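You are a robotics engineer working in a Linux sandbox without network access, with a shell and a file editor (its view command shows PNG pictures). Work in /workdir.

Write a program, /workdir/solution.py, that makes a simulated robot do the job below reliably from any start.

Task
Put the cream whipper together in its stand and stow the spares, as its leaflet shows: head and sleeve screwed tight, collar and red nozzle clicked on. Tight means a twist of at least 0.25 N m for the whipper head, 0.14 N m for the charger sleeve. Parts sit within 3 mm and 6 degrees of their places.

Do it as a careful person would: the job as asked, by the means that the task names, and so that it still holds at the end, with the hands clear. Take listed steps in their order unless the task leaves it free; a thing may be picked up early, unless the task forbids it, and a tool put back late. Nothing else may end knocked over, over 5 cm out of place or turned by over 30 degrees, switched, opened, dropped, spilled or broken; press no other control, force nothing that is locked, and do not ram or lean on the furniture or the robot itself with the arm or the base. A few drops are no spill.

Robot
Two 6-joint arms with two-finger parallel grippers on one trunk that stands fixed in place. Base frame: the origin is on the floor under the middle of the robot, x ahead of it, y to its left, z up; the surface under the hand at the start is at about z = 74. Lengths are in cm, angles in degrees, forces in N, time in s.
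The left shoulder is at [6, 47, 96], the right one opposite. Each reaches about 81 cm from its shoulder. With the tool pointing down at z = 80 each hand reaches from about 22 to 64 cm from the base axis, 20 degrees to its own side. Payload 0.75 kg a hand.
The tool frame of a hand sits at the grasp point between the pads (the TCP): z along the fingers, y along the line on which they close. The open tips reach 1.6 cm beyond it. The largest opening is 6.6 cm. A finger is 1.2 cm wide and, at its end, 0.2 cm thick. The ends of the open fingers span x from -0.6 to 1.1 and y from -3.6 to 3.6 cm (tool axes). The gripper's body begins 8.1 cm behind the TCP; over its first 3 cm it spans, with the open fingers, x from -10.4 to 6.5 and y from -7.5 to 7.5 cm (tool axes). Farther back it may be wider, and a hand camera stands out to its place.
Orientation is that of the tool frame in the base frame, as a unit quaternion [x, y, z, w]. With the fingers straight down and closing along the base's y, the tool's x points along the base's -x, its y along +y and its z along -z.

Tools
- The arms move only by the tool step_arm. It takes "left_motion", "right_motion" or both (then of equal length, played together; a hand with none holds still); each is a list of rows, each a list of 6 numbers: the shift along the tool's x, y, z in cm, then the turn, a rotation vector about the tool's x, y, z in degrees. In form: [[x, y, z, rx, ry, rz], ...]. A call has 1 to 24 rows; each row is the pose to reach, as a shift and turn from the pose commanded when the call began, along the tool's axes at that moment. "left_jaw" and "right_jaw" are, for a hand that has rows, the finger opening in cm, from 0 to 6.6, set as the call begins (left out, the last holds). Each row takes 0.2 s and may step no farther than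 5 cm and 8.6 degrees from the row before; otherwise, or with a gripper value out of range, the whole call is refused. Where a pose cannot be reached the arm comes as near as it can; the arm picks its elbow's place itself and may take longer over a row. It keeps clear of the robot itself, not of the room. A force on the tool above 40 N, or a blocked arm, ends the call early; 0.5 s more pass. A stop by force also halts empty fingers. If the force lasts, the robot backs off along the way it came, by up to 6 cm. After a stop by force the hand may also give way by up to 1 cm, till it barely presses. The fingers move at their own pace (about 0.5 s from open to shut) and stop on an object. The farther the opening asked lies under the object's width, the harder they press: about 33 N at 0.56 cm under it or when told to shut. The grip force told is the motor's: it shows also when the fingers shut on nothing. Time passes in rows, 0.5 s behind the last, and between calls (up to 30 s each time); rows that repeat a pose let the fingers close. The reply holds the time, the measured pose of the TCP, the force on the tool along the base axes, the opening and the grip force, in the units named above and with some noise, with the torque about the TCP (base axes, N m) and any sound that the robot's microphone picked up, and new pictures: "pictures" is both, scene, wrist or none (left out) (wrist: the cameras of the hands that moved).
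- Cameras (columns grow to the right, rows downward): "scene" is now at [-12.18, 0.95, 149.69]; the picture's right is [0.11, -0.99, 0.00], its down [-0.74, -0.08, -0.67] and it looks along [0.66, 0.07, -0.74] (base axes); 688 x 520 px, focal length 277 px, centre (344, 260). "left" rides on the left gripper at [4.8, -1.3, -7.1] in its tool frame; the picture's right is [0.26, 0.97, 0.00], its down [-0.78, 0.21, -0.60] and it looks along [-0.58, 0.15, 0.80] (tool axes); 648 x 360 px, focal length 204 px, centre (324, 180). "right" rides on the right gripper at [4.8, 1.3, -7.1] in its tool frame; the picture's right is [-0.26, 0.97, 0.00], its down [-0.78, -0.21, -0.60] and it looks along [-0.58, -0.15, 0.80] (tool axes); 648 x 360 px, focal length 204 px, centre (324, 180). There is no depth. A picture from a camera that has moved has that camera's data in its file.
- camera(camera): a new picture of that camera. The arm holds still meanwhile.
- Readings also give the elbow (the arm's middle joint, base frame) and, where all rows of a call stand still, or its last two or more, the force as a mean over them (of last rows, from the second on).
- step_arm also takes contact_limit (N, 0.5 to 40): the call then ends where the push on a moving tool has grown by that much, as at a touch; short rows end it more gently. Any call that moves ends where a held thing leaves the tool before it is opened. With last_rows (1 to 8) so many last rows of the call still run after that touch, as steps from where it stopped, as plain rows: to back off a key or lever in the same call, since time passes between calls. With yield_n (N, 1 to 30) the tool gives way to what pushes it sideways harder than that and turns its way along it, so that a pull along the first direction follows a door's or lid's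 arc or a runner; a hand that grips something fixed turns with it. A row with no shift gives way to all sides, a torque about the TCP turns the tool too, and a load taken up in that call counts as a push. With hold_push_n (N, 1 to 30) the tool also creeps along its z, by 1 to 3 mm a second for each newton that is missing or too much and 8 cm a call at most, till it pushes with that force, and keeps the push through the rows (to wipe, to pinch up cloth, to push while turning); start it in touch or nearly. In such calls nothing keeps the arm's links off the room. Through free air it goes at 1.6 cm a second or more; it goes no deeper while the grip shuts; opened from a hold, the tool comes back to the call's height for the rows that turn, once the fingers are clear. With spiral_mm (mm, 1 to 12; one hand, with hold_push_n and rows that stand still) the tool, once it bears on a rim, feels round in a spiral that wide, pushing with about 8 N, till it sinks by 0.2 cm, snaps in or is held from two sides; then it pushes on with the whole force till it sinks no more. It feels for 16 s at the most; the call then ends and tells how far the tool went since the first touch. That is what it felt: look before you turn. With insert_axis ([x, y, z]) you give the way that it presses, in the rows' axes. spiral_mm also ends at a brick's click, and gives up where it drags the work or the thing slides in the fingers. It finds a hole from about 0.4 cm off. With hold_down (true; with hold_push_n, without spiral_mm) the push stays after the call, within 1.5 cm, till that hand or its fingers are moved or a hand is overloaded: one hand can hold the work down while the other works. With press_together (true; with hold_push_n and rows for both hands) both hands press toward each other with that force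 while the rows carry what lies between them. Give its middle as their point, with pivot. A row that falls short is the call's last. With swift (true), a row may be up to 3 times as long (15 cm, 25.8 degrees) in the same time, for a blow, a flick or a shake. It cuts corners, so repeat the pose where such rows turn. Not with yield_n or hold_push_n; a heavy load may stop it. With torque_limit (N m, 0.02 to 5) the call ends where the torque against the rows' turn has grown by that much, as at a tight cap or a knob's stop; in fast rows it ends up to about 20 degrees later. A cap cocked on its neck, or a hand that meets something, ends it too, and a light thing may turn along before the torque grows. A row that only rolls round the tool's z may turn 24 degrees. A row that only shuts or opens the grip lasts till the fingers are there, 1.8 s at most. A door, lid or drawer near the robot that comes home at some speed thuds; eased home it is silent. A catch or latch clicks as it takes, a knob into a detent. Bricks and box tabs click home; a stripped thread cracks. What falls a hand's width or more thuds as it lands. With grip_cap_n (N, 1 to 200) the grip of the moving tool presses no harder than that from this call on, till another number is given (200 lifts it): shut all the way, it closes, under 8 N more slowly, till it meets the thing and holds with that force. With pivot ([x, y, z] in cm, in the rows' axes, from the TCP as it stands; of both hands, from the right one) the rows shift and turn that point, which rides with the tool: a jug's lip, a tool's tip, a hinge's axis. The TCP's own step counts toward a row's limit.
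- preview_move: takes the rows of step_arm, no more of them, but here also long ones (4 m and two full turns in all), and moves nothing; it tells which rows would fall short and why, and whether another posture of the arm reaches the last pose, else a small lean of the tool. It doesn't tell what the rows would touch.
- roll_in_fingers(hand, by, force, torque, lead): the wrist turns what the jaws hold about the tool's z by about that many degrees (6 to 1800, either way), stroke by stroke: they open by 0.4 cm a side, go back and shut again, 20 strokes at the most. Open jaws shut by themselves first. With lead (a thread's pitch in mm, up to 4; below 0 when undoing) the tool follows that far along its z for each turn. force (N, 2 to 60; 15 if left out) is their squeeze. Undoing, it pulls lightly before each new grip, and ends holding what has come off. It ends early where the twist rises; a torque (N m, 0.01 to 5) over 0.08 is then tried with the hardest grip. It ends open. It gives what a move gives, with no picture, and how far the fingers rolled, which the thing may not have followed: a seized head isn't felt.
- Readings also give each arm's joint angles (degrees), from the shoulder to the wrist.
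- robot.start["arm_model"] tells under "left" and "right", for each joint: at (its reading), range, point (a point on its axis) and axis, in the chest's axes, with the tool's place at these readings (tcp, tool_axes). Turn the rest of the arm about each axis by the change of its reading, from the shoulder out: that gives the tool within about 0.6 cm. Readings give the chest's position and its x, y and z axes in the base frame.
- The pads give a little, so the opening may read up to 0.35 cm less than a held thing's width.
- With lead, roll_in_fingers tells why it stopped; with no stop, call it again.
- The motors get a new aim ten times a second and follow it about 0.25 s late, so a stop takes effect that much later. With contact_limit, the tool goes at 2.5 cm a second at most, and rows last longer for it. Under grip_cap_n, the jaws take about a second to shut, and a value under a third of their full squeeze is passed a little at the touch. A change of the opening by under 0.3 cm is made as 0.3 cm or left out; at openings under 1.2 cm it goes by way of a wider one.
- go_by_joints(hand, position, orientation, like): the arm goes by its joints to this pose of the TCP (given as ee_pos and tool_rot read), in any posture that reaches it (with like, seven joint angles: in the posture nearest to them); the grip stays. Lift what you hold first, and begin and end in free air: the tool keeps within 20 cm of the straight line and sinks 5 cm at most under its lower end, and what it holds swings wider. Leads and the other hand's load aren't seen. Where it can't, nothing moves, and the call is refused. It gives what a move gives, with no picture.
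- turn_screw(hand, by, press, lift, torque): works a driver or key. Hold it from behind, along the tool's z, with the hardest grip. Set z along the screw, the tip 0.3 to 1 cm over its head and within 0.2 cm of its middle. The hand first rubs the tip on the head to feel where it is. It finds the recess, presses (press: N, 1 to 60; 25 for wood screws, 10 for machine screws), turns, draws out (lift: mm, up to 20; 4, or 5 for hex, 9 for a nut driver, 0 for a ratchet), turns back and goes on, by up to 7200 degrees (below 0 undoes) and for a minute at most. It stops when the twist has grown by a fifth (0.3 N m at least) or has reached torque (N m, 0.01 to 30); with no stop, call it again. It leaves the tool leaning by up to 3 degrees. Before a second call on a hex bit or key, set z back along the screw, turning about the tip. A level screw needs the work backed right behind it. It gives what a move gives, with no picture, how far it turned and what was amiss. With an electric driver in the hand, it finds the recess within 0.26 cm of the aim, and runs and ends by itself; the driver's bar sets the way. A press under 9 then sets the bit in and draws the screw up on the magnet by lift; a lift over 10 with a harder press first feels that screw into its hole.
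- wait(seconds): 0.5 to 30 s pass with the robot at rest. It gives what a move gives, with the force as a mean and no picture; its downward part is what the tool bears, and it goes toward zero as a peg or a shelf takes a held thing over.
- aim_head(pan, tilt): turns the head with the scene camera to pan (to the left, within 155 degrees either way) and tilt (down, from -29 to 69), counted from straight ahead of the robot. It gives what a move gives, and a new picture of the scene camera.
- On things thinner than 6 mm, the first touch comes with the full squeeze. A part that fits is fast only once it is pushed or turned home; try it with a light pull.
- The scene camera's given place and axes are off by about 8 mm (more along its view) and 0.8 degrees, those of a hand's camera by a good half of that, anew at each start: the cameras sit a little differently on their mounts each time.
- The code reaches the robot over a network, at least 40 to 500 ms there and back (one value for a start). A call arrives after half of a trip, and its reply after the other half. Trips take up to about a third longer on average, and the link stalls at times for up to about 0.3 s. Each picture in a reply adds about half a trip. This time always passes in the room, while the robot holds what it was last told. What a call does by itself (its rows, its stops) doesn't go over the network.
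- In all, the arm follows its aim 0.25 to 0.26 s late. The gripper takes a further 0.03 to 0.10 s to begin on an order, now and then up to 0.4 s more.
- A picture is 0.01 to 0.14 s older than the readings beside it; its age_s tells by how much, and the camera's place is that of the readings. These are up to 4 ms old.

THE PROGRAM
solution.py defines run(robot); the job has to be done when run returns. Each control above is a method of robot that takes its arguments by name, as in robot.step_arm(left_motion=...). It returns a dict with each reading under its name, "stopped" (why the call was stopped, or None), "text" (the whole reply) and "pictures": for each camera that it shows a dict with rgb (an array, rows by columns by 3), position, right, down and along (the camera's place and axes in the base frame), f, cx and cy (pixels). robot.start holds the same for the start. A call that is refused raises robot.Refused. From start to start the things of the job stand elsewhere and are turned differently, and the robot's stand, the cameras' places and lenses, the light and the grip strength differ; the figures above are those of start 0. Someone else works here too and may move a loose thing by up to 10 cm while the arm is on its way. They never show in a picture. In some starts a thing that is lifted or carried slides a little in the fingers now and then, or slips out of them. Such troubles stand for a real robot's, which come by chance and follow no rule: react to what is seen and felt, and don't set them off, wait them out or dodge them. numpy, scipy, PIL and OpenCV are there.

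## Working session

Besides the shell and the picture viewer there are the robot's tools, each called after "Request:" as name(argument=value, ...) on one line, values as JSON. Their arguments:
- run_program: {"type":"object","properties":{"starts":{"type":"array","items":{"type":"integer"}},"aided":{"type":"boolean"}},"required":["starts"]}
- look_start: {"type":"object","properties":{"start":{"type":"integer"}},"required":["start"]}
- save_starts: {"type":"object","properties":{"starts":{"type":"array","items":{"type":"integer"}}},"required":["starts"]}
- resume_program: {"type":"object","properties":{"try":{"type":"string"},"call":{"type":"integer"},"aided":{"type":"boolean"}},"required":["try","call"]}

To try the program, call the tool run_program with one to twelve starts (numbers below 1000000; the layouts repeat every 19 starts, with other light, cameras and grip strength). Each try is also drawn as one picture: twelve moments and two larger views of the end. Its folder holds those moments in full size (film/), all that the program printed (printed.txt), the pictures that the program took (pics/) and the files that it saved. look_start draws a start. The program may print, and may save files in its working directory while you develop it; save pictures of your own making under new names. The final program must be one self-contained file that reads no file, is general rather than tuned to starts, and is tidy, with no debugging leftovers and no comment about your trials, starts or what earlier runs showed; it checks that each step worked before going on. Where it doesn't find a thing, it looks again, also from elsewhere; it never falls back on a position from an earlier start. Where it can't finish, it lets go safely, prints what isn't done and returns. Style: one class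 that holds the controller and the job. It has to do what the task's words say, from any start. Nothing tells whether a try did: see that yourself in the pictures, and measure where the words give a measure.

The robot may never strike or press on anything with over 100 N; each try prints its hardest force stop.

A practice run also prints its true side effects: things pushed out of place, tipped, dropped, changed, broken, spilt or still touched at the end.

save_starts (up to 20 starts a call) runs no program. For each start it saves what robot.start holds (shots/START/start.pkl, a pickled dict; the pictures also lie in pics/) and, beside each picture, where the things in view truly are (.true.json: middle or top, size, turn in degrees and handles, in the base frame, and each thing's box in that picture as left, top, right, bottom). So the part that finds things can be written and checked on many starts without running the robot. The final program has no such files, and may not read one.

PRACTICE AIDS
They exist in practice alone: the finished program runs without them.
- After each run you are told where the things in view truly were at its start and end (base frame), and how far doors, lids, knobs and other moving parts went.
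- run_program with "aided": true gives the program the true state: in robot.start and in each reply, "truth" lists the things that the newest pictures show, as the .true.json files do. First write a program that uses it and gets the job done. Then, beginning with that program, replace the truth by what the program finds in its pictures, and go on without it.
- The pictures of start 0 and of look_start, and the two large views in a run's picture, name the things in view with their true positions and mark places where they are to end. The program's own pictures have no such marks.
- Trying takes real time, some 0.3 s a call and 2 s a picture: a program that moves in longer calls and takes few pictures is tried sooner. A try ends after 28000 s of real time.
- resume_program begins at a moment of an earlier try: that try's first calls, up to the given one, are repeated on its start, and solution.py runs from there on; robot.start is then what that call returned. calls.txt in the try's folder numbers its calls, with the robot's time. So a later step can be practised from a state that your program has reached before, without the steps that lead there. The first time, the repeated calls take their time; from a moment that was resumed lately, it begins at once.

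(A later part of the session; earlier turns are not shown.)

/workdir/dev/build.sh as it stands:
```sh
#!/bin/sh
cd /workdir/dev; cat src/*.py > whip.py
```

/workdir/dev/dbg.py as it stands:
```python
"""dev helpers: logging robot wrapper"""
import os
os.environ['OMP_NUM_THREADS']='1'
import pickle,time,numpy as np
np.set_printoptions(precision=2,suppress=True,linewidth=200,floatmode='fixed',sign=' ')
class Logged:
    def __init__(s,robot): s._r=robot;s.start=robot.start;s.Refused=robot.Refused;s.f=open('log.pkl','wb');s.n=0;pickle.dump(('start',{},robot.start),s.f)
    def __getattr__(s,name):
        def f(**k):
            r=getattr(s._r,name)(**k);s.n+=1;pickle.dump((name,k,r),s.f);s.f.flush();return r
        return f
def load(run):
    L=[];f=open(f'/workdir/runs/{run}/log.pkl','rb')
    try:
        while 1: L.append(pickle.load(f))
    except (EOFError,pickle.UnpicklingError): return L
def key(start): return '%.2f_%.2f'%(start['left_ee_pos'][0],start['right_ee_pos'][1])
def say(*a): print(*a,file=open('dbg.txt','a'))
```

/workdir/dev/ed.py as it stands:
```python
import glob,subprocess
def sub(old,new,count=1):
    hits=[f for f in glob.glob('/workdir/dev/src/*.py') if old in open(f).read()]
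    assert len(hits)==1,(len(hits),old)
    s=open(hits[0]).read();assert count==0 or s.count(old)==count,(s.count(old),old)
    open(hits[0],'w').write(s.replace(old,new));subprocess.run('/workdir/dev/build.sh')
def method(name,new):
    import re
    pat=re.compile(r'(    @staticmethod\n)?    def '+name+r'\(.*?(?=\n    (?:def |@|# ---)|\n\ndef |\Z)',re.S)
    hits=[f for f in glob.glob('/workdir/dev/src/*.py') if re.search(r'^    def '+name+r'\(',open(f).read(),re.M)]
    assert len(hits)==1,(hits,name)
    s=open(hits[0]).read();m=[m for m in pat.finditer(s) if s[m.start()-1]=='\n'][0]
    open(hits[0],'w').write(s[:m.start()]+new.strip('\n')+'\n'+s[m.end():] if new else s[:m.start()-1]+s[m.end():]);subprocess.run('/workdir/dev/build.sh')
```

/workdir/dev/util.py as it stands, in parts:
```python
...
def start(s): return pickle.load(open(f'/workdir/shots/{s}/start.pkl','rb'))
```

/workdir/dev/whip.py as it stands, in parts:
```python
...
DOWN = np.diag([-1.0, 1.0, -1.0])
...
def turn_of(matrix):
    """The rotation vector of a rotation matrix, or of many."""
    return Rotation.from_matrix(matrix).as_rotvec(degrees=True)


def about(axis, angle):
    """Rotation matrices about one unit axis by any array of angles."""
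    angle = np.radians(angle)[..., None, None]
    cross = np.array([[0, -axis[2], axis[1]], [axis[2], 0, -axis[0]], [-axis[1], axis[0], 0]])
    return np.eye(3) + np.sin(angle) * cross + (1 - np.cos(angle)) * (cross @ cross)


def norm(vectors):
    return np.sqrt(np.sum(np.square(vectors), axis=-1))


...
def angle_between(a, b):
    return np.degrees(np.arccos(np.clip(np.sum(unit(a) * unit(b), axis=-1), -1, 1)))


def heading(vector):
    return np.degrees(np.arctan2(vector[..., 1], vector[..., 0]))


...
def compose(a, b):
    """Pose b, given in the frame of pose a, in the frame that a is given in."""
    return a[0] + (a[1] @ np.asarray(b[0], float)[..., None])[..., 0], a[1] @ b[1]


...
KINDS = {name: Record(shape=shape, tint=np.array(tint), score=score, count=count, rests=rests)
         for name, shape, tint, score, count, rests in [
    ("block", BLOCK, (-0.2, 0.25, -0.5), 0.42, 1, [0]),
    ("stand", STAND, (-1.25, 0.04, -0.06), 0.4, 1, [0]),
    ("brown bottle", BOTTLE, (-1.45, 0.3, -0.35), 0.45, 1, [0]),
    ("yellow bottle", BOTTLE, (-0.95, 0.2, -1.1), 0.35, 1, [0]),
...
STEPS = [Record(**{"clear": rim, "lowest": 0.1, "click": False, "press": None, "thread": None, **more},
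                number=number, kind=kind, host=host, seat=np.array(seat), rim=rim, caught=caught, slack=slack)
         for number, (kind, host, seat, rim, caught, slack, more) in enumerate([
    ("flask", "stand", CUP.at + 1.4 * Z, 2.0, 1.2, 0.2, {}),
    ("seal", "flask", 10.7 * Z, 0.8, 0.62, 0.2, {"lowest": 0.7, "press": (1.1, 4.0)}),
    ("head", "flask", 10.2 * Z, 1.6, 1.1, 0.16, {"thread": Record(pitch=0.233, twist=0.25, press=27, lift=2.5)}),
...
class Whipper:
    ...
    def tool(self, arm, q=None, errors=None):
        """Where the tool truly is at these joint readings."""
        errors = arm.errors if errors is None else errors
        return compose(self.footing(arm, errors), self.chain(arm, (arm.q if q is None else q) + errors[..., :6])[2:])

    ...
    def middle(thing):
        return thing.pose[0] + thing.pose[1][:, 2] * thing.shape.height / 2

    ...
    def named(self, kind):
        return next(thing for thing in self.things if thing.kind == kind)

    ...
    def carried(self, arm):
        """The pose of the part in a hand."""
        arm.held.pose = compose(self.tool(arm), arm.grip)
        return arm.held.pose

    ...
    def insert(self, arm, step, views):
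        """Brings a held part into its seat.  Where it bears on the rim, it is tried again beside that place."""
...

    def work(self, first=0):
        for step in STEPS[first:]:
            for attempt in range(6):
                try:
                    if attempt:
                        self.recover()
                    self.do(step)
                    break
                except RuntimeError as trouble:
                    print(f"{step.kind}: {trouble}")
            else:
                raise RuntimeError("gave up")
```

```bash
cd /workdir && df -h . | tail -1 && du -sh runs dev && free -m && cat > dev/runner.py <<'E'
"""dev harness: logs, checkpoints, truth comparison"""
from dbg import *
from whip import *
import whip,json,traceback,resource
NM={'brown bottle':'cacao','yellow bottle':'banana','blue bottle':'curacao','clear bottle':'rum','charger':'cream charger'}
def number(): return int(os.getcwd().split('start')[-1].split('_')[0])
def things_of(r):
    t=r.get('truth',[]);return t['things'] if isinstance(t,dict) else t
def true_mid(t):
    p=np.array(t['centre'],float);R=about(Z,t['yaw'])@about(Y,t['tilt'])
    if 'head' in t['name']: p=p-R[:,1]*.93
    if 'nozzle' in t['name']: p=p+R[:,2]*.185
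    return p
def brief(x):
    if isinstance(x,Record): return getattr(x,'kind',None) or getattr(x,'name',None) or ('cost %.1f %s tilt %d spin %d stop %s'%(x.cost,x.arm.name,round(turn_of(x.grip[1]@DOWN)[1]),x.spin,x.stopover and (x.stopover[0],x.stopover[1][:,2])) if hasattr(x,'stopover') else 'rec')
    if isinstance(x,(bool,np.bool_,str,int,type(None))): return str(x)
    if isinstance(x,float): return '%.2f'%x
    if isinstance(x,np.ndarray) and x.size<7: return str(x)
    return '.'
class Dev(Whipper):
    depth=0;base=0;npic=0
    def no(s): return s.base+s.robot.n
    def log(s,*a): say('%4d %4.0f'%(s.no(),s.reply['t'])+'  '*s.depth,*a)
    def call(s,c,**k):
        r=super().call(c,**k)
        extra=[l[:200] for l in r['text'].split('\n') if not l.startswith(('t:','left_','right_','chest','head pan')) and 'joints allow' not in l]
        if c=='step_arm' and (extra or r['stopped']): s.log('   !!',r['stopped'] or '',*extra)
        return r
    def look(s,arm=None):
        v=super().look(arm);v.truth=s.truth=things_of(s.robot.last);v.no=s.no()
        v.things=[(t.kind,t.pose) for t in s.things];v.held=[(a.held.kind,a.grip,compose(s.tool(a),a.grip)) for a in s.arms if a.held];v.why=[f.name for f in traceback.extract_stack() if f.name not in('f',)][-6:-1]
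        pickle.dump(v,open('views.pkl','ab'))
        for a in s.arms:
            if a.held: s.versus(Record(kind=a.held.kind,shape=a.held.shape,pose=compose(s.tool(a),a.grip)),'held')
        return v
    def versus(s,t,tag='',truth=None):
        c=[x for x in (truth or getattr(s,'truth',[])) if NM.get(t.kind,t.kind) in x['name']];m=s.middle(t);tilt=angle_between(t.pose[1][:,2],Z)
        yaw=heading(t.pose[1][:,2 if 20<tilt<160 else 0]);txt=''
        if c: x=min(c,key=lambda x:norm(true_mid(x)-m));txt='true-belief %s yaw %.0f tilt %.0f'%(true_mid(x)-m,x['yaw'],x['tilt'])
        s.log('   =',tag,t.kind,m,'yaw %.0f tilt %.0f'%(yaw,tilt),txt)
    def peek(s,*things,cam='scene'):
        if 'truth' in s.robot.start:
            T=things_of(s.robot.camera(camera=cam))
            for t in things: s.versus(t,'PEEK',T)
    def save(s,name):
        pickle.dump({k:v for k,v in s.__dict__.items() if k not in('robot','reply')}|dict(base=s.no()),open('ck_%s.pkl'%name,'wb'));s.log('CHECKPOINT',name,'cpu %.0f'%time.process_time(),'mem %d'%(resource.getrusage(0).ru_maxrss/1e3))
    def take_stock(s):
        if s.base: return
        s.alltruth=[];super().take_stock()
        T=[t for v in views('.') for t in v.truth]+things_of(s.robot.start)
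        for t in s.things[1:]: s.versus(t,'%.2f'%getattr(t,'score',0),T)
    def do(s,step):
        if step.number<getattr(s,'at_step',0): return
        if step.number>OPT.get('last',99): raise SystemExit
        s.at_step=step.number
        if not os.path.exists('ck_%d.pkl'%step.number): s.save(step.number)
        try: super().do(step)
        except RuntimeError as e: s.log('TROUBLE',e);raise
        s.peek(s.mounted[step.number],s.named(step.host))
    def refit(s,t,V,r):
        p=t.pose[0];ok=super().refit(t,V,r);s.versus(t,'refit %s moved %s'%(ok,t.pose[0]-p));return ok
    def inspect(s,a,t):
        V=super().inspect(a,t);s.versus(t,'inspected');return V
    def twist(s,a,x):
        v=super().twist(a,x);s.tw=getattr(s,'tw',[])+['%.0f'%(100*v)];return v
    def release(s,a,*k):
        if getattr(s,'tw',0): s.log('   z %.2f'%s.carried(a)[0][2],'jaw',a.opening,'twists',*s.tw);s.tw=[]
        return super().release(a,*k)
def traced(name):
    g=getattr(Dev,name)
    def f(s,*a,**k):
        quiet=name in('lower','shut','is_gone','plan')
        if not quiet: s.log(name,*map(brief,a))
        s.depth+=1
        try: r=g(s,*a,**k)
        finally: s.depth-=1
        if name in('lower','shut'): s.log(name,*map(brief,a),'->',brief(r),'F',s.reply[a[0].name+'_force'],'jaw',a[0].opening)
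        elif name=='plan' or quiet and r: s.log(name,*map(brief,a),'->',brief(r))
        return r
    setattr(Dev,name,f)
for n in 'pick insert press screw set_down search recover lower shut is_gone plan inspect_seat'.split():
    if hasattr(Dev,n): traced(n)
def views(run):
    L=[];f=open((run if run=='.' else f'/workdir/runs/{run}')+'/views.pkl','rb')
    try:
        while 1: L.append(pickle.load(f))
    except (EOFError,pickle.UnpicklingError): return L
class Light:
    def __init__(s,robot): s._r=robot;s.start=robot.start;s.Refused=robot.Refused;s.f=open('log.pkl','wb');s.n=0;pickle.dump(('start',{},robot.start),s.f)
    def __getattr__(s,name):
        def f(**k):
            r=s.last=getattr(s._r,name)(**k);s.n+=1;pickle.dump((name,k,{a:b for a,b in r.items() if a!='pictures'}),s.f);s.f.flush();return r
        return f
OPT={}
def main(robot,cls=Dev,**opt):
    OPT.update(opt);w=cls(Light(robot))
    if robot.start['t']>1:
        run,name=opt['resume'][number()];w.__dict__.update(pickle.load(open(f'/workdir/runs/{run}/ck_{name}.pkl','rb')));w.depth=0
        for t in w.things:
            if t.kind in KINDS: t.shape=KINDS[t.kind].shape
    try: w.work()
    except SystemExit: pass
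    except Exception: say(traceback.format_exc())
    w.save('end')
E
cat > solution.py <<'E'
import sys;sys.path.insert(0,'/workdir/dev')
from runner import *
def run(robot): main(robot)
E
./py - <<'E'
from ed import *
sub('''    def work(self, first=0):
        for step in STEPS[first:]:''','''    def work(self):
        self.take_stock()
        for step in STEPS:''')
import runner
E
(while true; do free -m | sed -n 2p; sleep 20; done > /tmp/mem.txt 2>&1 &) ; echo ok
```

```text
/dev/vda        252G  2.7G   79G   4% /
847M	runs
297M	dev
               total        used        free      shared  buff/cache   available
Mem:            3984         324        3366          13         517        3659
Swap:              0           0           0
ok
```

Request:
run_program(starts=[39,43,54], aided=true)

```text
start 39: the program ran to its end; ended at 387 s after 169 calls; force stops 0; side effects: cw head is still touched; picture: runs/034_start39/film.png
truly, at the start (base frame, cm): whipper stand middle [50.0, 1.5, 76.3], turned -88.0 degrees; whipper flask middle [36.7, 13.0, 79.7], turned -156.0 degrees; neck seal middle [57.1, 32.2, 74.5], turned 169.0 degrees; valve pin middle [37.5, -7.9, 74.8], turned -145.0 degrees; white nozzle middle [42.1, 23.7, 75.1], turned -76.0 degrees; blue nozzle middle [35.0, 3.9, 75.1], turned 137.0 degrees; cream charger middle [36.3, -12.8, 77.2], turned -53.0 degrees; cream charger middle [52.0, -15.6, 77.2], turned 58.0 degrees; cream charger middle [41.7, -29.3, 77.2], turned 159.0 degrees; cream charger middle [30.3, -9.5, 77.2], turned 18.0 degrees; whipper head middle [32.9, 23.4, 76.6], turned 10.0 degrees; valve collar middle [41.1, 28.4, 75.0], turned 26.0 degrees; red nozzle middle [51.3, 19.8, 74.8],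 turned 93.0 degrees; charger sleeve middle [37.9, -2.3, 75.5], turned 39.0 degrees; charger block middle [44.0, -22.0, 76.0], turned -90.0 degrees; cacao liqueur bottle middle [44.0, -36.0, 82.0], turned -90.0 degrees
truly, at the end (base frame, cm): whipper stand middle [50.0, 1.5, 76.3], turned -88.0 degrees; whipper flask middle [49.9, 8.0, 81.1], turned 145.0 degrees; neck seal middle [49.8, 8.0, 86.7], turned 168.0 degrees; valve pin middle [37.5, -7.9, 74.8], turned -145.0 degrees; white nozzle middle [42.1, 23.7, 75.1], turned -76.0 degrees; blue nozzle middle [35.0, 3.9, 75.1], turned 137.0 degrees; cream charger middle [36.3, -12.8, 77.2], turned -53.0 degrees; cream charger middle [52.0, -15.6, 77.2], turned 58.0 degrees; cream charger middle [41.7, -29.3, 77.2], turned 159.0 degrees; cream charger middle [30.3, -9.5, 77.2], turned 18.0 degrees; whipper head middle [50.7, 8.2, 88.8], turned -79.0 degrees; valve collar middle [41.1, 28.4, 75.0], turned 26.0 degrees; red nozzle middle [51.3, 19.8, 74.8], turned 93.0 degrees; charger sleeve middle [37.9, -2.3, 75.5], turned 39.0 degrees; whipper leaflet middle [68.1, 3.5, 87.3], turned -92.0 degrees; charger block middle [44.0, -22.0, 76.0], turned -90.0 degrees

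start 43: the program ran to its end; ended at 359 s after 174 calls; force stops 0; side effects: cw head is still touched; picture: runs/034_start43/film.png
truly, at the start (base frame, cm): whipper stand middle [51.3, 6.3, 76.3], turned -91.0 degrees; whipper flask middle [49.7, 25.1, 79.7], turned 136.0 degrees; neck seal middle [34.4, 18.4, 74.5], turned -25.0 degrees; valve pin middle [33.5, -8.4, 74.8], turned -167.0 degrees; white nozzle middle [54.2, -12.8, 75.1], turned 19.0 degrees; blue nozzle middle [40.0, -2.3, 75.1], turned -151.0 degrees; cream charger middle [42.5, 13.0, 77.2], turned -144.0 degrees; cream charger middle [44.7, -13.5, 77.2], turned -81.0 degrees; cream charger middle [27.0, -11.5, 77.2], turned -134.0 degrees; cream charger middle [65.1, -20.3, 78.2], turned 111.0 degrees; whipper head middle [36.1, 34.2, 76.6], turned -138.0 degrees; valve collar middle [31.0, 11.0, 75.0], turned 70.0 degrees; red nozzle middle [33.3, -27.9, 74.8], turned 84.0 degrees; charger sleeve middle [38.5, -15.6, 75.5], turned -96.0 degrees; cacao liqueur bottle middle [44.0, -36.0, 82.0], turned -90.0 degrees; white rum bottle middle [53.0, -36.0, 82.0], turned -90.0 degrees
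truly, at the end (base frame, cm): whipper stand middle [51.3, 6.3, 76.3], turned -91.0 degrees; whipper flask middle [51.4, 12.9, 81.2], turned 176.0 degrees; white nozzle middle [54.2, -12.8, 75.1], turned 19.0 degrees; blue nozzle middle [40.0, -2.3, 75.1], turned -151.0 degrees; cream charger middle [42.5, 13.0, 77.2], turned -144.0 degrees; cream charger middle [44.7, -13.5, 77.2], turned -81.0 degrees; cream charger middle [27.0, -11.5, 77.2], turned -134.0 degrees; cream charger middle [65.1, -20.3, 78.2], turned 111.0 degrees; whipper head middle [52.3, 13.1, 88.9], turned -77.0 degrees; valve collar middle [31.0, 11.0, 75.0], turned 70.0 degrees; red nozzle middle [33.3, -27.9, 74.8], turned 84.0 degrees; charger sleeve middle [38.5, -15.6, 75.5], turned -96.0 degrees; whipper leaflet middle [69.7, 6.7, 87.3], turned -89.0 degrees; brass jigger middle [34.0, -44.5, 77.7], turned -90.0 degrees; blue curacao bottle middle [44.0, -44.5, 82.0], turned -90.0 degrees; cacao liqueur bottle middle [44.0, -36.0, 82.0], turned -90.0 degrees

start 54: the program ran to its end; ended at 378 s after 170 calls; force stops 0; side effects: cw head is still touched; picture: runs/034_start54/film.png
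truly, at the start (base frame, cm): whipper stand middle [50.8, 1.6, 76.3], turned -92.0 degrees; whipper flask middle [40.2, 20.2, 79.7], turned 108.0 degrees; neck seal middle [58.2, 36.8, 74.5], turned -37.0 degrees; valve pin middle [38.2, 1.8, 74.8], turned -161.0 degrees; white nozzle middle [29.8, -19.5, 75.1], turned 109.0 degrees; blue nozzle middle [40.3, 7.7, 75.1], turned -125.0 degrees; cream charger middle [29.5, -3.6, 77.2], turned -118.0 degrees; cream charger middle [52.3, -28.3, 77.2], turned 6.0 degrees; cream charger middle [51.6, -14.8, 77.2], turned 176.0 degrees; cream charger middle [34.5, 5.7, 77.2], turned 113.0 degrees; whipper head middle [40.3, 30.9, 76.6], turned -95.0 degrees; valve collar middle [32.7, 23.2, 75.0], turned -164.0 degrees; red nozzle middle [30.6, 27.4, 74.8], turned 83.0 degrees; charger sleeve middle [32.0, 11.5, 75.5], turned -21.0 degrees; charger block middle [44.0, -22.0, 76.0], turned -90.0 degrees; cacao liqueur bottle middle [44.0, -36.0, 82.0], turned -90.0 degrees
truly, at the end (base frame, cm): whipper stand middle [50.8, 1.6, 76.3], turned -92.0 degrees; whipper flask middle [51.1, 8.0, 81.2], turned 178.0 degrees; neck seal middle [51.0, 8.0, 86.7], turned -42.0 degrees; valve pin middle [38.2, 1.8, 74.8], turned -161.0 degrees; white nozzle middle [29.8, -19.5, 75.1], turned 109.0 degrees; cream charger middle [29.5, -3.6, 77.2], turned -118.0 degrees; cream charger middle [52.3, -28.3, 77.2], turned 6.0 degrees; cream charger middle [51.6, -14.8, 77.2], turned 176.0 degrees; cream charger middle [34.5, 5.7, 77.2], turned 113.0 degrees; whipper head middle [51.0, 7.1, 88.9], turned 177.0 degrees; valve collar middle [32.7, 23.2, 75.0], turned -164.0 degrees; red nozzle middle [30.6, 27.4, 74.8], turned 83.0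 degrees; charger sleeve middle [32.0, 11.5, 75.5], turned -21.0 degrees; whipper leaflet middle [68.7, 5.7, 87.3], turned -87.0 degrees; brass jigger middle [34.0, -44.5, 77.7], turned -90.0 degrees; charger block middle [44.0, -22.0, 76.0], turned -90.0 degrees
```

```bash
cd /workdir; sort -k3 -n /tmp/mem.txt | tail -1; cat runs/*start39/dbg.txt | cut -c1-220 | head -150
```

```text
Mem:            3984        1635        1971          13         601        2349
  69  145    = 0.00 leaflet [ 66.28   3.94  87.47] yaw 179 tilt 60 true-belief [ 1.82 -0.44 -0.17] yaw -92 tilt 0
  69  145    = 0.00 leaflet [ 67.91 -65.75  87.50] yaw -180 tilt 60 true-belief [ 0.19 69.25 -0.20] yaw -92 tilt 0
  69  145    = 0.47 block [ 44.23 -21.77  76.00] yaw 0 tilt 0 true-belief [-0.23 -0.23  0.00] yaw -90 tilt 0
  69  145    = 0.41 stand [ 50.19   1.84  76.30] yaw -88 tilt 0 true-belief [-0.19 -0.34 -0.00] yaw -88 tilt 0
  69  145    = 0.46 brown bottle [ 44.31 -35.81  82.06] yaw -0 tilt 0 true-belief [-0.31 -0.19 -0.06] yaw -90 tilt 0
  69  145    = 0.47 yellow bottle [ 53.36 -44.35  82.08] yaw -0 tilt 0 true-belief [-0.36 -0.15 -0.08] yaw -90 tilt 0
  69  145    = 0.36 blue bottle [ 44.36 -44.34  82.01] yaw -0 tilt 0 true-belief [-0.36 -0.16 -0.01] yaw -90 tilt 0
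  69  145    = 0.57 jigger [ 34.26 -44.41  77.76] yaw 0 tilt 0 true-belief [-0.26 -0.09 -0.06] yaw -90 tilt 0
  69  145    = 0.55 flask [ 36.74  13.31  79.74] yaw 0 tilt 0 true-belief [-0.04 -0.31 -0.04] yaw -156 tilt 0
  69  145    = 0.49 head [ 33.01  22.75  76.57] yaw 9 tilt 0 true-belief [ 0.05 -0.26  0.03] yaw 10 tilt 0
  69  145    = 0.73 seal [ 57.11  32.55  74.52] yaw -0 tilt 0 true-belief [-0.01 -0.35 -0.02] yaw 169 tilt 0
  69  145    = 0.56 red nozzle [ 51.32  20.31  74.70] yaw 92 tilt 105 true-belief [-0.03 -0.33  0.05] yaw 93 tilt 105
  69  145    = 0.60 blue nozzle [ 35.07   4.14  75.27] yaw -0 tilt 0 true-belief [-0.07 -0.24  0.01] yaw 137 tilt 0
  69  145    = 0.31 clear bottle [ 53.33 -35.79  82.11] yaw -0 tilt 0 true-belief [-0.33 -0.21 -0.11] yaw -90 tilt 0
  69  145    = 0.53 sleeve [38.02 -2.07 75.55] yaw 39 tilt 90 true-belief [-0.12 -0.23 -0.05] yaw 39 tilt 90
  69  145    = 0.62 charger [30.42 -9.26 77.25] yaw -0 tilt 0 true-belief [-0.12 -0.24 -0.05] yaw 18 tilt 0
  69  145    = 0.52 charger [ 52.26 -15.37  77.28] yaw -0 tilt 0 true-belief [-0.26 -0.23 -0.08] yaw 58 tilt 0
  69  145    = 0.52 charger [ 42.01 -29.10  77.24] yaw -0 tilt 0 true-belief [-0.31 -0.20 -0.04] yaw 159 tilt 0
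  69  145    = 0.49 charger [ 36.42 -12.54  77.26] yaw -0 tilt 0 true-belief [-0.12 -0.26 -0.06] yaw -53 tilt 0
  69  145    = 0.41 pin [37.64 -7.71 74.80] yaw -0 tilt 0 true-belief [-0.14 -0.19 -0.00] yaw -145 tilt 0
  69  145    = 0.29 white nozzle [ 42.05  23.99  75.31] yaw 0 tilt 0 true-belief [ 0.05 -0.29 -0.02] yaw -76 tilt 0
  69  145    = 0.22 collar [ 41.06  28.71  74.92] yaw 8 tilt 90 true-belief [ 0.04 -0.31  0.08] yaw 26 tilt 90
  69  145 CHECKPOINT 0 cpu 77 mem 533
  74  186    = inspected flask [ 36.74  13.30  79.74] yaw 0 tilt 0 true-belief [-0.04 -0.30 -0.04] yaw -156 tilt 0
  74  186 plan flask flask -> cost 1.0 left tilt 20 spin 20 stop None
  74  186 inspect_seat left flask
  79  196      = refit True moved [ 0.05 -0.08 -0.13] stand [ 50.24   1.76  76.17] yaw -88 tilt 0 true-belief [-0.24 -0.26  0.13] yaw -88 tilt 0
  79  196 pick left flask . 20.00 .
  82  202      = refit True moved [-0.02 -0.01  0.00] flask [ 36.72  13.29  79.74] yaw 0 tilt 0 true-belief [-0.02 -0.29 -0.04] yaw -156 tilt 0
  86  211   shut left flask . -> None F [-0.5, 1.0, -0.4] jaw 4.93
  87  214 insert left flask .
  89  217      = held flask [ 50.13   8.29  84.42] yaw -60 tilt 1 true-belief [ 0.07 -0.49 -0.02] yaw 144 tilt 1
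  89  217      = refit True moved [-0.11  0.06  0.00] stand [ 50.13   1.83  76.17] yaw -88 tilt 0 true-belief [-0.13 -0.33  0.13] yaw -88 tilt 0
  94  228   lower left . 300.00 0.80 3 0.25 -> [-0.14  0.12  0.89] F [1.3, -1.0, 0.7] jaw 4.93
  95  229   lower left . 300.00 0.09 4 -> [ 0.06 -0.00  0.18] F [-6.5, 6.9, 3.7] jaw 4.93
  99  235    = PEEK flask [ 49.89   8.32  81.02] yaw -60 tilt 0 true-belief [ 0.01 -0.32  0.08] yaw 145 tilt 0
  99  235    = PEEK stand [ 50.13   1.83  76.17] yaw -88 tilt 0 true-belief [-0.13 -0.33  0.13] yaw -88 tilt 0
  99  235 CHECKPOINT 1 cpu 78 mem 533
 104  246    = inspected seal [ 57.02  32.52  74.63] yaw -0 tilt 0 true-belief [ 0.08 -0.32 -0.13] yaw 169 tilt 0
 104  246 plan seal seal -> cost 2.9 left tilt 20 spin 300 stop None
 104  246 inspect_seat left seal
 109  256      = refit True moved [ 0.05  0.02  0.08] flask [ 49.95   8.35  81.10] yaw -60 tilt 0 true-belief [-0.05 -0.35  0.00] yaw 145 tilt 0
 109  256 pick left seal . 300.00 .
 113  266      = refit True moved [ 0.01  0.01 -0.02] seal [ 57.03  32.53  74.61] yaw -0 tilt 0 true-belief [ 0.07 -0.33 -0.11] yaw 169 tilt 0
 116  274   shut left seal . -> None F [0.7, -0.8, 0.1] jaw 0.78
 117  276 insert left seal .
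 119  280      = held seal [ 50.05   8.46  88.70] yaw -0 tilt 0 true-belief [-0.05 -0.46 -0.00] yaw 168 tilt 1
 119  280      = refit True moved [-0.03  0.01  0.05] flask [ 49.92   8.36  81.15] yaw -60 tilt 0 true-belief [-0.02 -0.36 -0.05] yaw 145 tilt 0
 122  286   lower left . 0.00 0.22 3 0.20 -> [-0.03 -0.02  0.50] F [0.1, 0.9, 4.8] jaw 0.78
 123  288   lower left . 0.00 0 4 -> [ 0.01 -0.00  0.49] F [-4.4, 5.0, 10.1] jaw 0.78
 126  293 press seal seal
 138  314    = PEEK seal [ 49.92   8.36  86.65] yaw 0 tilt 0 true-belief [-0.12 -0.36 -0.05] yaw 169 tilt 0
 138  314    = PEEK flask [ 49.92   8.36  81.15] yaw -60 tilt 0 true-belief [-0.12 -0.36 -0.05] yaw 146 tilt 0
 138  314 CHECKPOINT 2 cpu 80 mem 533
 143  325    = inspected head [ 32.99  22.83  76.51] yaw 10 tilt 0 true-belief [ 0.07 -0.35  0.09] yaw 10 tilt 0
 143  325 plan head head -> cost 1.7 left tilt 20 spin 40 stop None
 143  325 inspect_seat left head
 148  337      = refit True moved [ 0.01 -0.03  0.11] flask [ 49.93   8.33  81.25] yaw -60 tilt 0 true-belief [-0.13 -0.33 -0.15] yaw 146 tilt 0
 148  337 pick left head . 40.00 .
 152  346      = refit True moved [ 0.02 -0.00  0.03] head [ 33.01  22.83  76.54] yaw 10 tilt 0 true-belief [ 0.05 -0.34  0.06] yaw 10 tilt 0
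 155  353   shut left head . -> None F [-0.7, 1.3, -0.6] jaw 5.92
 156  355 insert left head .
 158  360      = held head [ 49.71   8.15  90.86] yaw -80 tilt 0 true-belief [-0.03 -0.31  0.04] yaw -80 tilt 1
 158  360      = refit True moved [-0.08  0.05  0.02] flask [ 49.85   8.38  81.27] yaw -60 tilt 0 true-belief [-0.05 -0.38 -0.17] yaw 146 tilt 0
 160  365   lower left . 280.00 0.70 3 0.20 -> [-0.13  0.08  0.56] F [1.5, -2.4, 1.6] jaw 5.88
 161  367   lower left . 280.00 0 4 -> [ 0.13 -0.10  0.50] F [-3.9, 4.7, 7.9] jaw 5.88
 164  372 screw head head
 169  387   shut left head . -> None F [-4.5, 5.5, -0.3] jaw 5.88
Traceback (most recent call last):
  File "/workdir/dev/runner.py", line 101, in main
    try: w.work()
         ~~~~~~^^
  File "/workdir/dev/whip.py", line 1524, in work
    self.do(step)
    ~~~~~~~^^^^^^
  File "/workdir/dev/runner.py", line 57, in do
    try: super().do(step)
         ~~~~~~~~~~^^^^^^
  File "/workdir/dev/whip.py", line 1499, in do
    self.screw(part, step)
    ~~~~~~~~~~^^^^^^^^^^^^
  File "/workdir/dev/runner.py", line 75, in f
    try: r=g(s,*a,**k)
           ~^^^^^^^^^^
  File "/workdir/dev/whip.py", line 1449, in screw
    self.follow(arm, np.vstack([path[[0] * 3 * (push != arm.push).any()], self.pace(arm, path, 2)]), push)
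                                     ~~~~~~~~^~~~~~~~~~~~~~~~~~~~~~~~~~
TypeError: can't multiply sequence by non-int of type 'numpy.bool'

 169  387 CHECKPOINT end cpu 82 mem 533
```

```bash
cd /workdir && ./py - <<'E'
from ed import *
sub("[[0] * 3 * (push != arm.push).any()]","[[0] * 3 * any(push != arm.push)]")
E
for s in 43 54; do cat runs/*start$s/dbg.txt | cut -c1-200 | grep -v "^  File\|^    [a-z~ ]" | grep -v "refit\|plan\|inspect_seat\|pick\|bottle\|leaflet"; done
```

```text
  69  129    = 0.45 block [ 56.67 -24.31  75.99] yaw 11 tilt 0 true-belief [-0.07  0.01  0.01] yaw -78 tilt 0
  69  129    = 0.41 stand [ 51.31   6.46  76.31] yaw -92 tilt 0 true-belief [-0.01 -0.16 -0.01] yaw -91 tilt 0
  69  129    = 0.59 jigger [ 33.88 -44.49  77.77] yaw 0 tilt 0 true-belief [ 0.12 -0.01 -0.07] yaw -90 tilt 0
  69  129    = 0.65 flask [ 49.73  25.20  79.72] yaw -0 tilt 0 true-belief [-0.03 -0.10 -0.02] yaw 136 tilt 0
  69  129    = 0.56 head [ 35.58  34.92  76.50] yaw -138 tilt 0 true-belief [-0.10 -0.03  0.10] yaw -138 tilt 0
  69  129    = 0.74 seal [ 34.45  18.50  74.49] yaw -0 tilt 0 true-belief [-0.05 -0.10  0.01] yaw -25 tilt 0
  69  129    = 0.56 red nozzle [ 33.30 -27.66  74.69] yaw 84 tilt 105 true-belief [ 0.02 -0.06  0.06] yaw 84 tilt 105
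  69  129    = 0.65 blue nozzle [40.05 -2.21 75.24] yaw -0 tilt 0 true-belief [-0.05 -0.09  0.04] yaw -151 tilt 0
  69  129    = 0.57 sleeve [ 38.44 -15.58  75.50] yaw 84 tilt 90 true-belief [ 0.06 -0.02 -0.00] yaw -96 tilt 90
  69  129    = 0.62 charger [ 42.56  13.13  77.24] yaw -0 tilt 0 true-belief [-0.06 -0.13 -0.04] yaw -144 tilt 0
  69  129    = 0.61 charger [ 44.68 -13.42  77.24] yaw -0 tilt 0 true-belief [ 0.02 -0.08 -0.04] yaw -81 tilt 0
  69  129    = 0.49 charger [ 65.16 -20.32  78.26] yaw -0 tilt 0 true-belief [-0.06  0.02 -0.06] yaw 111 tilt 0
  69  129    = 0.48 charger [ 27.01 -11.47  77.20] yaw -0 tilt 0 true-belief [-0.01 -0.03 -0.00] yaw -134 tilt 0
  69  129    = 0.46 pin [33.49 -8.35 74.76] yaw -0 tilt 0 true-belief [ 0.01 -0.05  0.04] yaw -167 tilt 0
  69  129    = 0.30 collar [ 31.09  11.08  74.93] yaw 51 tilt 90 true-belief [-0.09 -0.08  0.07] yaw 70 tilt 90
  69  129    = 0.29 white nozzle [ 54.21 -12.73  75.34] yaw -0 tilt 0 true-belief [-0.01 -0.07 -0.05] yaw 19 tilt 0
  69  129 CHECKPOINT 0 cpu 81 mem 533
  74  169    = inspected flask [ 49.77  25.16  79.73] yaw 0 tilt 0 true-belief [-0.07 -0.06 -0.03] yaw 136 tilt 0
  90  200   shut left flask . -> None F [0.4, 0.8, 0.1] jaw 4.9
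  91  202 insert left flask .
  93  205      = held flask [ 51.65  12.90  84.35] yaw 40 tilt 0 true-belief [-0.05  0.00  0.05] yaw 176 tilt 1
  97  212   lower left . 40.00 0.80 3 0.25 -> [-0.05  0.03  0.47] F [-0.2, -0.9, 0.1] jaw 4.9
  98  214   lower left . 40.00 0 4 -> [-0.10  0.08  0.01] F [8.2, -6.5, 1.0] jaw 4.9
 102  219    = PEEK flask [ 51.48  12.91  81.15] yaw 40 tilt 0 true-belief [-0.08 -0.01 -0.05] yaw 175 tilt 0
 102  219    = PEEK stand [ 51.32   6.41  76.30] yaw -91 tilt 0 true-belief [-0.02 -0.11  0.00] yaw -91 tilt 0
 102  219 CHECKPOINT 1 cpu 82 mem 533
 108  230    = inspected seal [ 34.47  18.48  74.47] yaw 0 tilt 0 true-belief [-0.07 -0.08  0.03] yaw -25 tilt 0
 119  252   shut left seal . -> None F [1.4, -1.0, 0.6] jaw 0.82
 120  254 insert left seal .
 122  258      = held seal [ 51.27  13.11  88.47] yaw 80 tilt 0 true-belief [-0.07 -0.21  0.03] yaw 53 tilt 1
 124  262   lower left . 80.00 0.22 3 0.20 -> [ 0.04 -0.03  0.52] F [6.8, -5.8, 8.8] jaw 0.82
 125  263   lower left . 80.00 0 4 -> [ 0.00 -0.00  0.52] F [-3.0, 2.9, 8.5] jaw 0.82
 128  268 press seal seal
 140  290    = PEEK seal [ 51.41  13.00  86.63] yaw 80 tilt 0 true-belief [-0.01 -0.20  0.27] yaw 53 tilt 6
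 140  290    = PEEK flask [ 51.41  13.00  81.13] yaw 40 tilt 0 true-belief [-0.01 -0.10 -0.03] yaw 175 tilt 0
 140  290 CHECKPOINT 2 cpu 84 mem 533
 145  299    = inspected head [ 35.61  34.90  76.52] yaw -138 tilt 0 true-belief [-0.13 -0.00  0.08] yaw -138 tilt 0
 160  328   shut left head . -> None F [-0.3, 0.5, 0.5] jaw 5.92
 161  331 insert left head .
 163  335      = held head [ 51.28  13.00  90.67] yaw -80 tilt 0 true-belief [-0.09 -0.09 -0.27] yaw -78 tilt 3
 165  339   lower left . 280.00 0.70 3 0.20 -> [-0.01 -0.07  0.78] F [-2.5, 1.6, 8.0] jaw 5.88
 166  341   lower left . 280.00 0 4 -> [ 0.21 -0.14  0.84] F [0.0, -0.4, 12.4] jaw 5.9
 169  346 screw head head
 174  358   shut left head . -> None F [-7.7, 5.9, -0.2] jaw 5.88
Traceback (most recent call last):
TypeError: can't multiply sequence by non-int of type 'numpy.bool'

 174  358 CHECKPOINT end cpu 86 mem 533
  69  139    = 0.45 block [ 43.98 -22.09  75.99] yaw -0 tilt 0 true-belief [ 0.02  0.09  0.01] yaw -90 tilt 0
  69  139    = 0.39 stand [ 50.83   1.57  76.31] yaw -92 tilt 0 true-belief [-0.03  0.03 -0.01] yaw -92 tilt 0
  69  139    = 0.58 jigger [ 33.91 -44.63  77.72] yaw 0 tilt 0 true-belief [ 0.09  0.13 -0.02] yaw -90 tilt 0
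  69  139    = 0.60 flask [ 40.15  20.10  79.77] yaw -0 tilt 0 true-belief [ 0.05  0.10 -0.07] yaw 108 tilt 0
  69  139    = 0.52 head [ 39.45  30.86  76.58] yaw -95 tilt 0 true-belief [-0.07  0.12  0.02] yaw -95 tilt 0
  69  139    = 0.70 seal [ 58.24  36.66  74.61] yaw -0 tilt 0 true-belief [-0.04  0.14 -0.11] yaw -37 tilt 0
  69  139    = 0.57 red nozzle [ 30.63  27.55  74.70] yaw 85 tilt 105 true-belief [-0.01  0.03  0.06] yaw 83 tilt 105
  69  139    = 0.60 blue nozzle [ 40.28   7.65  75.28] yaw -0 tilt 0 true-belief [ 0.02  0.05  0.00] yaw -125 tilt 0
  69  139    = 0.50 sleeve [ 31.98  11.45  75.53] yaw 159 tilt 90 true-belief [ 0.02  0.05 -0.03] yaw -21 tilt 90
  69  139    = 0.66 charger [29.43 -3.65 77.26] yaw -0 tilt 0 true-belief [ 0.07  0.05 -0.06] yaw -118 tilt 0
  69  139    = 0.55 charger [ 51.61 -14.96  77.26] yaw -0 tilt 0 true-belief [-0.01  0.16 -0.06] yaw 176 tilt 0
  69  139    = 0.52 charger [ 34.45   5.63  77.29] yaw -0 tilt 0 true-belief [ 0.05  0.07 -0.09] yaw 113 tilt 0
  69  139    = 0.48 charger [ 52.26 -28.38  77.29] yaw -0 tilt 0 true-belief [ 0.04  0.08 -0.09] yaw 6 tilt 0
  69  139    = 0.46 pin [ 38.18   1.75  74.79] yaw -0 tilt 0 true-belief [ 0.02  0.05  0.01] yaw -161 tilt 0
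  69  139    = 0.31 white nozzle [ 29.72 -19.52  75.35] yaw -0 tilt 0 true-belief [ 0.08  0.02 -0.06] yaw 109 tilt 0
  69  139    = 0.26 collar [ 32.69  23.33  74.82] yaw -179 tilt 90 true-belief [ 0.01 -0.13  0.18] yaw -164 tilt 90
  69  139 CHECKPOINT 0 cpu 81 mem 534
  76  187    = inspected flask [ 40.12  20.05  79.73] yaw -0 tilt 0 true-belief [ 0.08  0.15 -0.03] yaw 108 tilt 0
  86  211   shut left flask . -> None F [0.1, -0.8, 0.1] jaw 4.92
  87  213 insert left flask .
  89  217      = held flask [ 51.29   7.69  84.31] yaw 70 tilt 1 true-belief [ 0.01  0.21 -0.01] yaw 178 tilt 0
  93  224   lower left . 70.00 0.80 3 0.25 -> [-0.34  0.29  0.17] F [-8.7, 7.5, -1.6] jaw 4.92
  94  226   lower left . 70.00 0 4 -> [ 0.02 -0.02  0.09] F [10.0, -7.9, 1.8] jaw 4.92
  98  231    = PEEK flask [ 50.98   7.94  81.14] yaw 70 tilt 0 true-belief [ 0.02  0.06 -0.04] yaw 177 tilt 0
  98  231    = PEEK stand [ 50.79   1.44  76.29] yaw -92 tilt 0 true-belief [ 0.01  0.16  0.01] yaw -92 tilt 0
  98  231 CHECKPOINT 1 cpu 83 mem 534
 103  242    = inspected seal [ 58.29  36.60  74.61] yaw -0 tilt 0 true-belief [-0.09  0.20 -0.11] yaw -37 tilt 0
 116  272   shut left seal . -> None F [6.2, -1.5, 0.4] jaw 0.8
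 117  275 insert left seal .
 119  279      = held seal [ 50.94   7.76  88.70] yaw -0 tilt 0 true-belief [ 0.16 -0.06  0.10] yaw -42 tilt 1
 121  283   lower left . 0.00 0.22 3 0.20 -> [-0.02 -0.06  0.53] F [6.4, -4.9, 7.7] jaw 0.78
 122  285   lower left . 0.00 0 4 -> [ 0.03 -0.04  0.51] F [-1.7, 2.7, 10.4] jaw 0.78
 125  290 press seal seal
 139  313    = PEEK seal [ 50.90   7.93  86.70] yaw 0 tilt 0 true-belief [ 0.00  0.07 -0.10] yaw -42 tilt 0
 139  313    = PEEK flask [ 50.90   7.93  81.20] yaw 70 tilt 0 true-belief [ 0.10  0.07 -0.10] yaw 178 tilt 0
 139  313 CHECKPOINT 2 cpu 84 mem 534
 144  324    = inspected head [ 39.48  30.92  76.56] yaw -95 tilt 0 true-belief [-0.10  0.06  0.04] yaw -95 tilt 0
 155  348   shut left head . -> None F [-0.9, 1.8, -0.7] jaw 5.92
 156  351 insert left head .
 158  356      = held head [ 50.74   7.86  90.98] yaw 180 tilt 0 true-belief [ 0.11  0.17 -0.28] yaw 177 tilt 0
 162  363   lower left . 180.00 0.70 3 0.20 -> [-0.05  0.10  0.79] F [3.1, -1.6, 2.5] jaw 5.88
 163  365   lower left . 180.00 0 4 -> [ 0.06 -0.05  0.68] F [-2.0, 2.5, 9.4] jaw 5.88
 166  370 screw head head
 170  378   shut left head . -> None F [-0.8, 1.3, 0.0] jaw 5.88
Traceback (most recent call last):
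TypeError: can't multiply sequence by non-int of type 'numpy.bool'

 170  378 CHECKPOINT end cpu 86 mem 534
```

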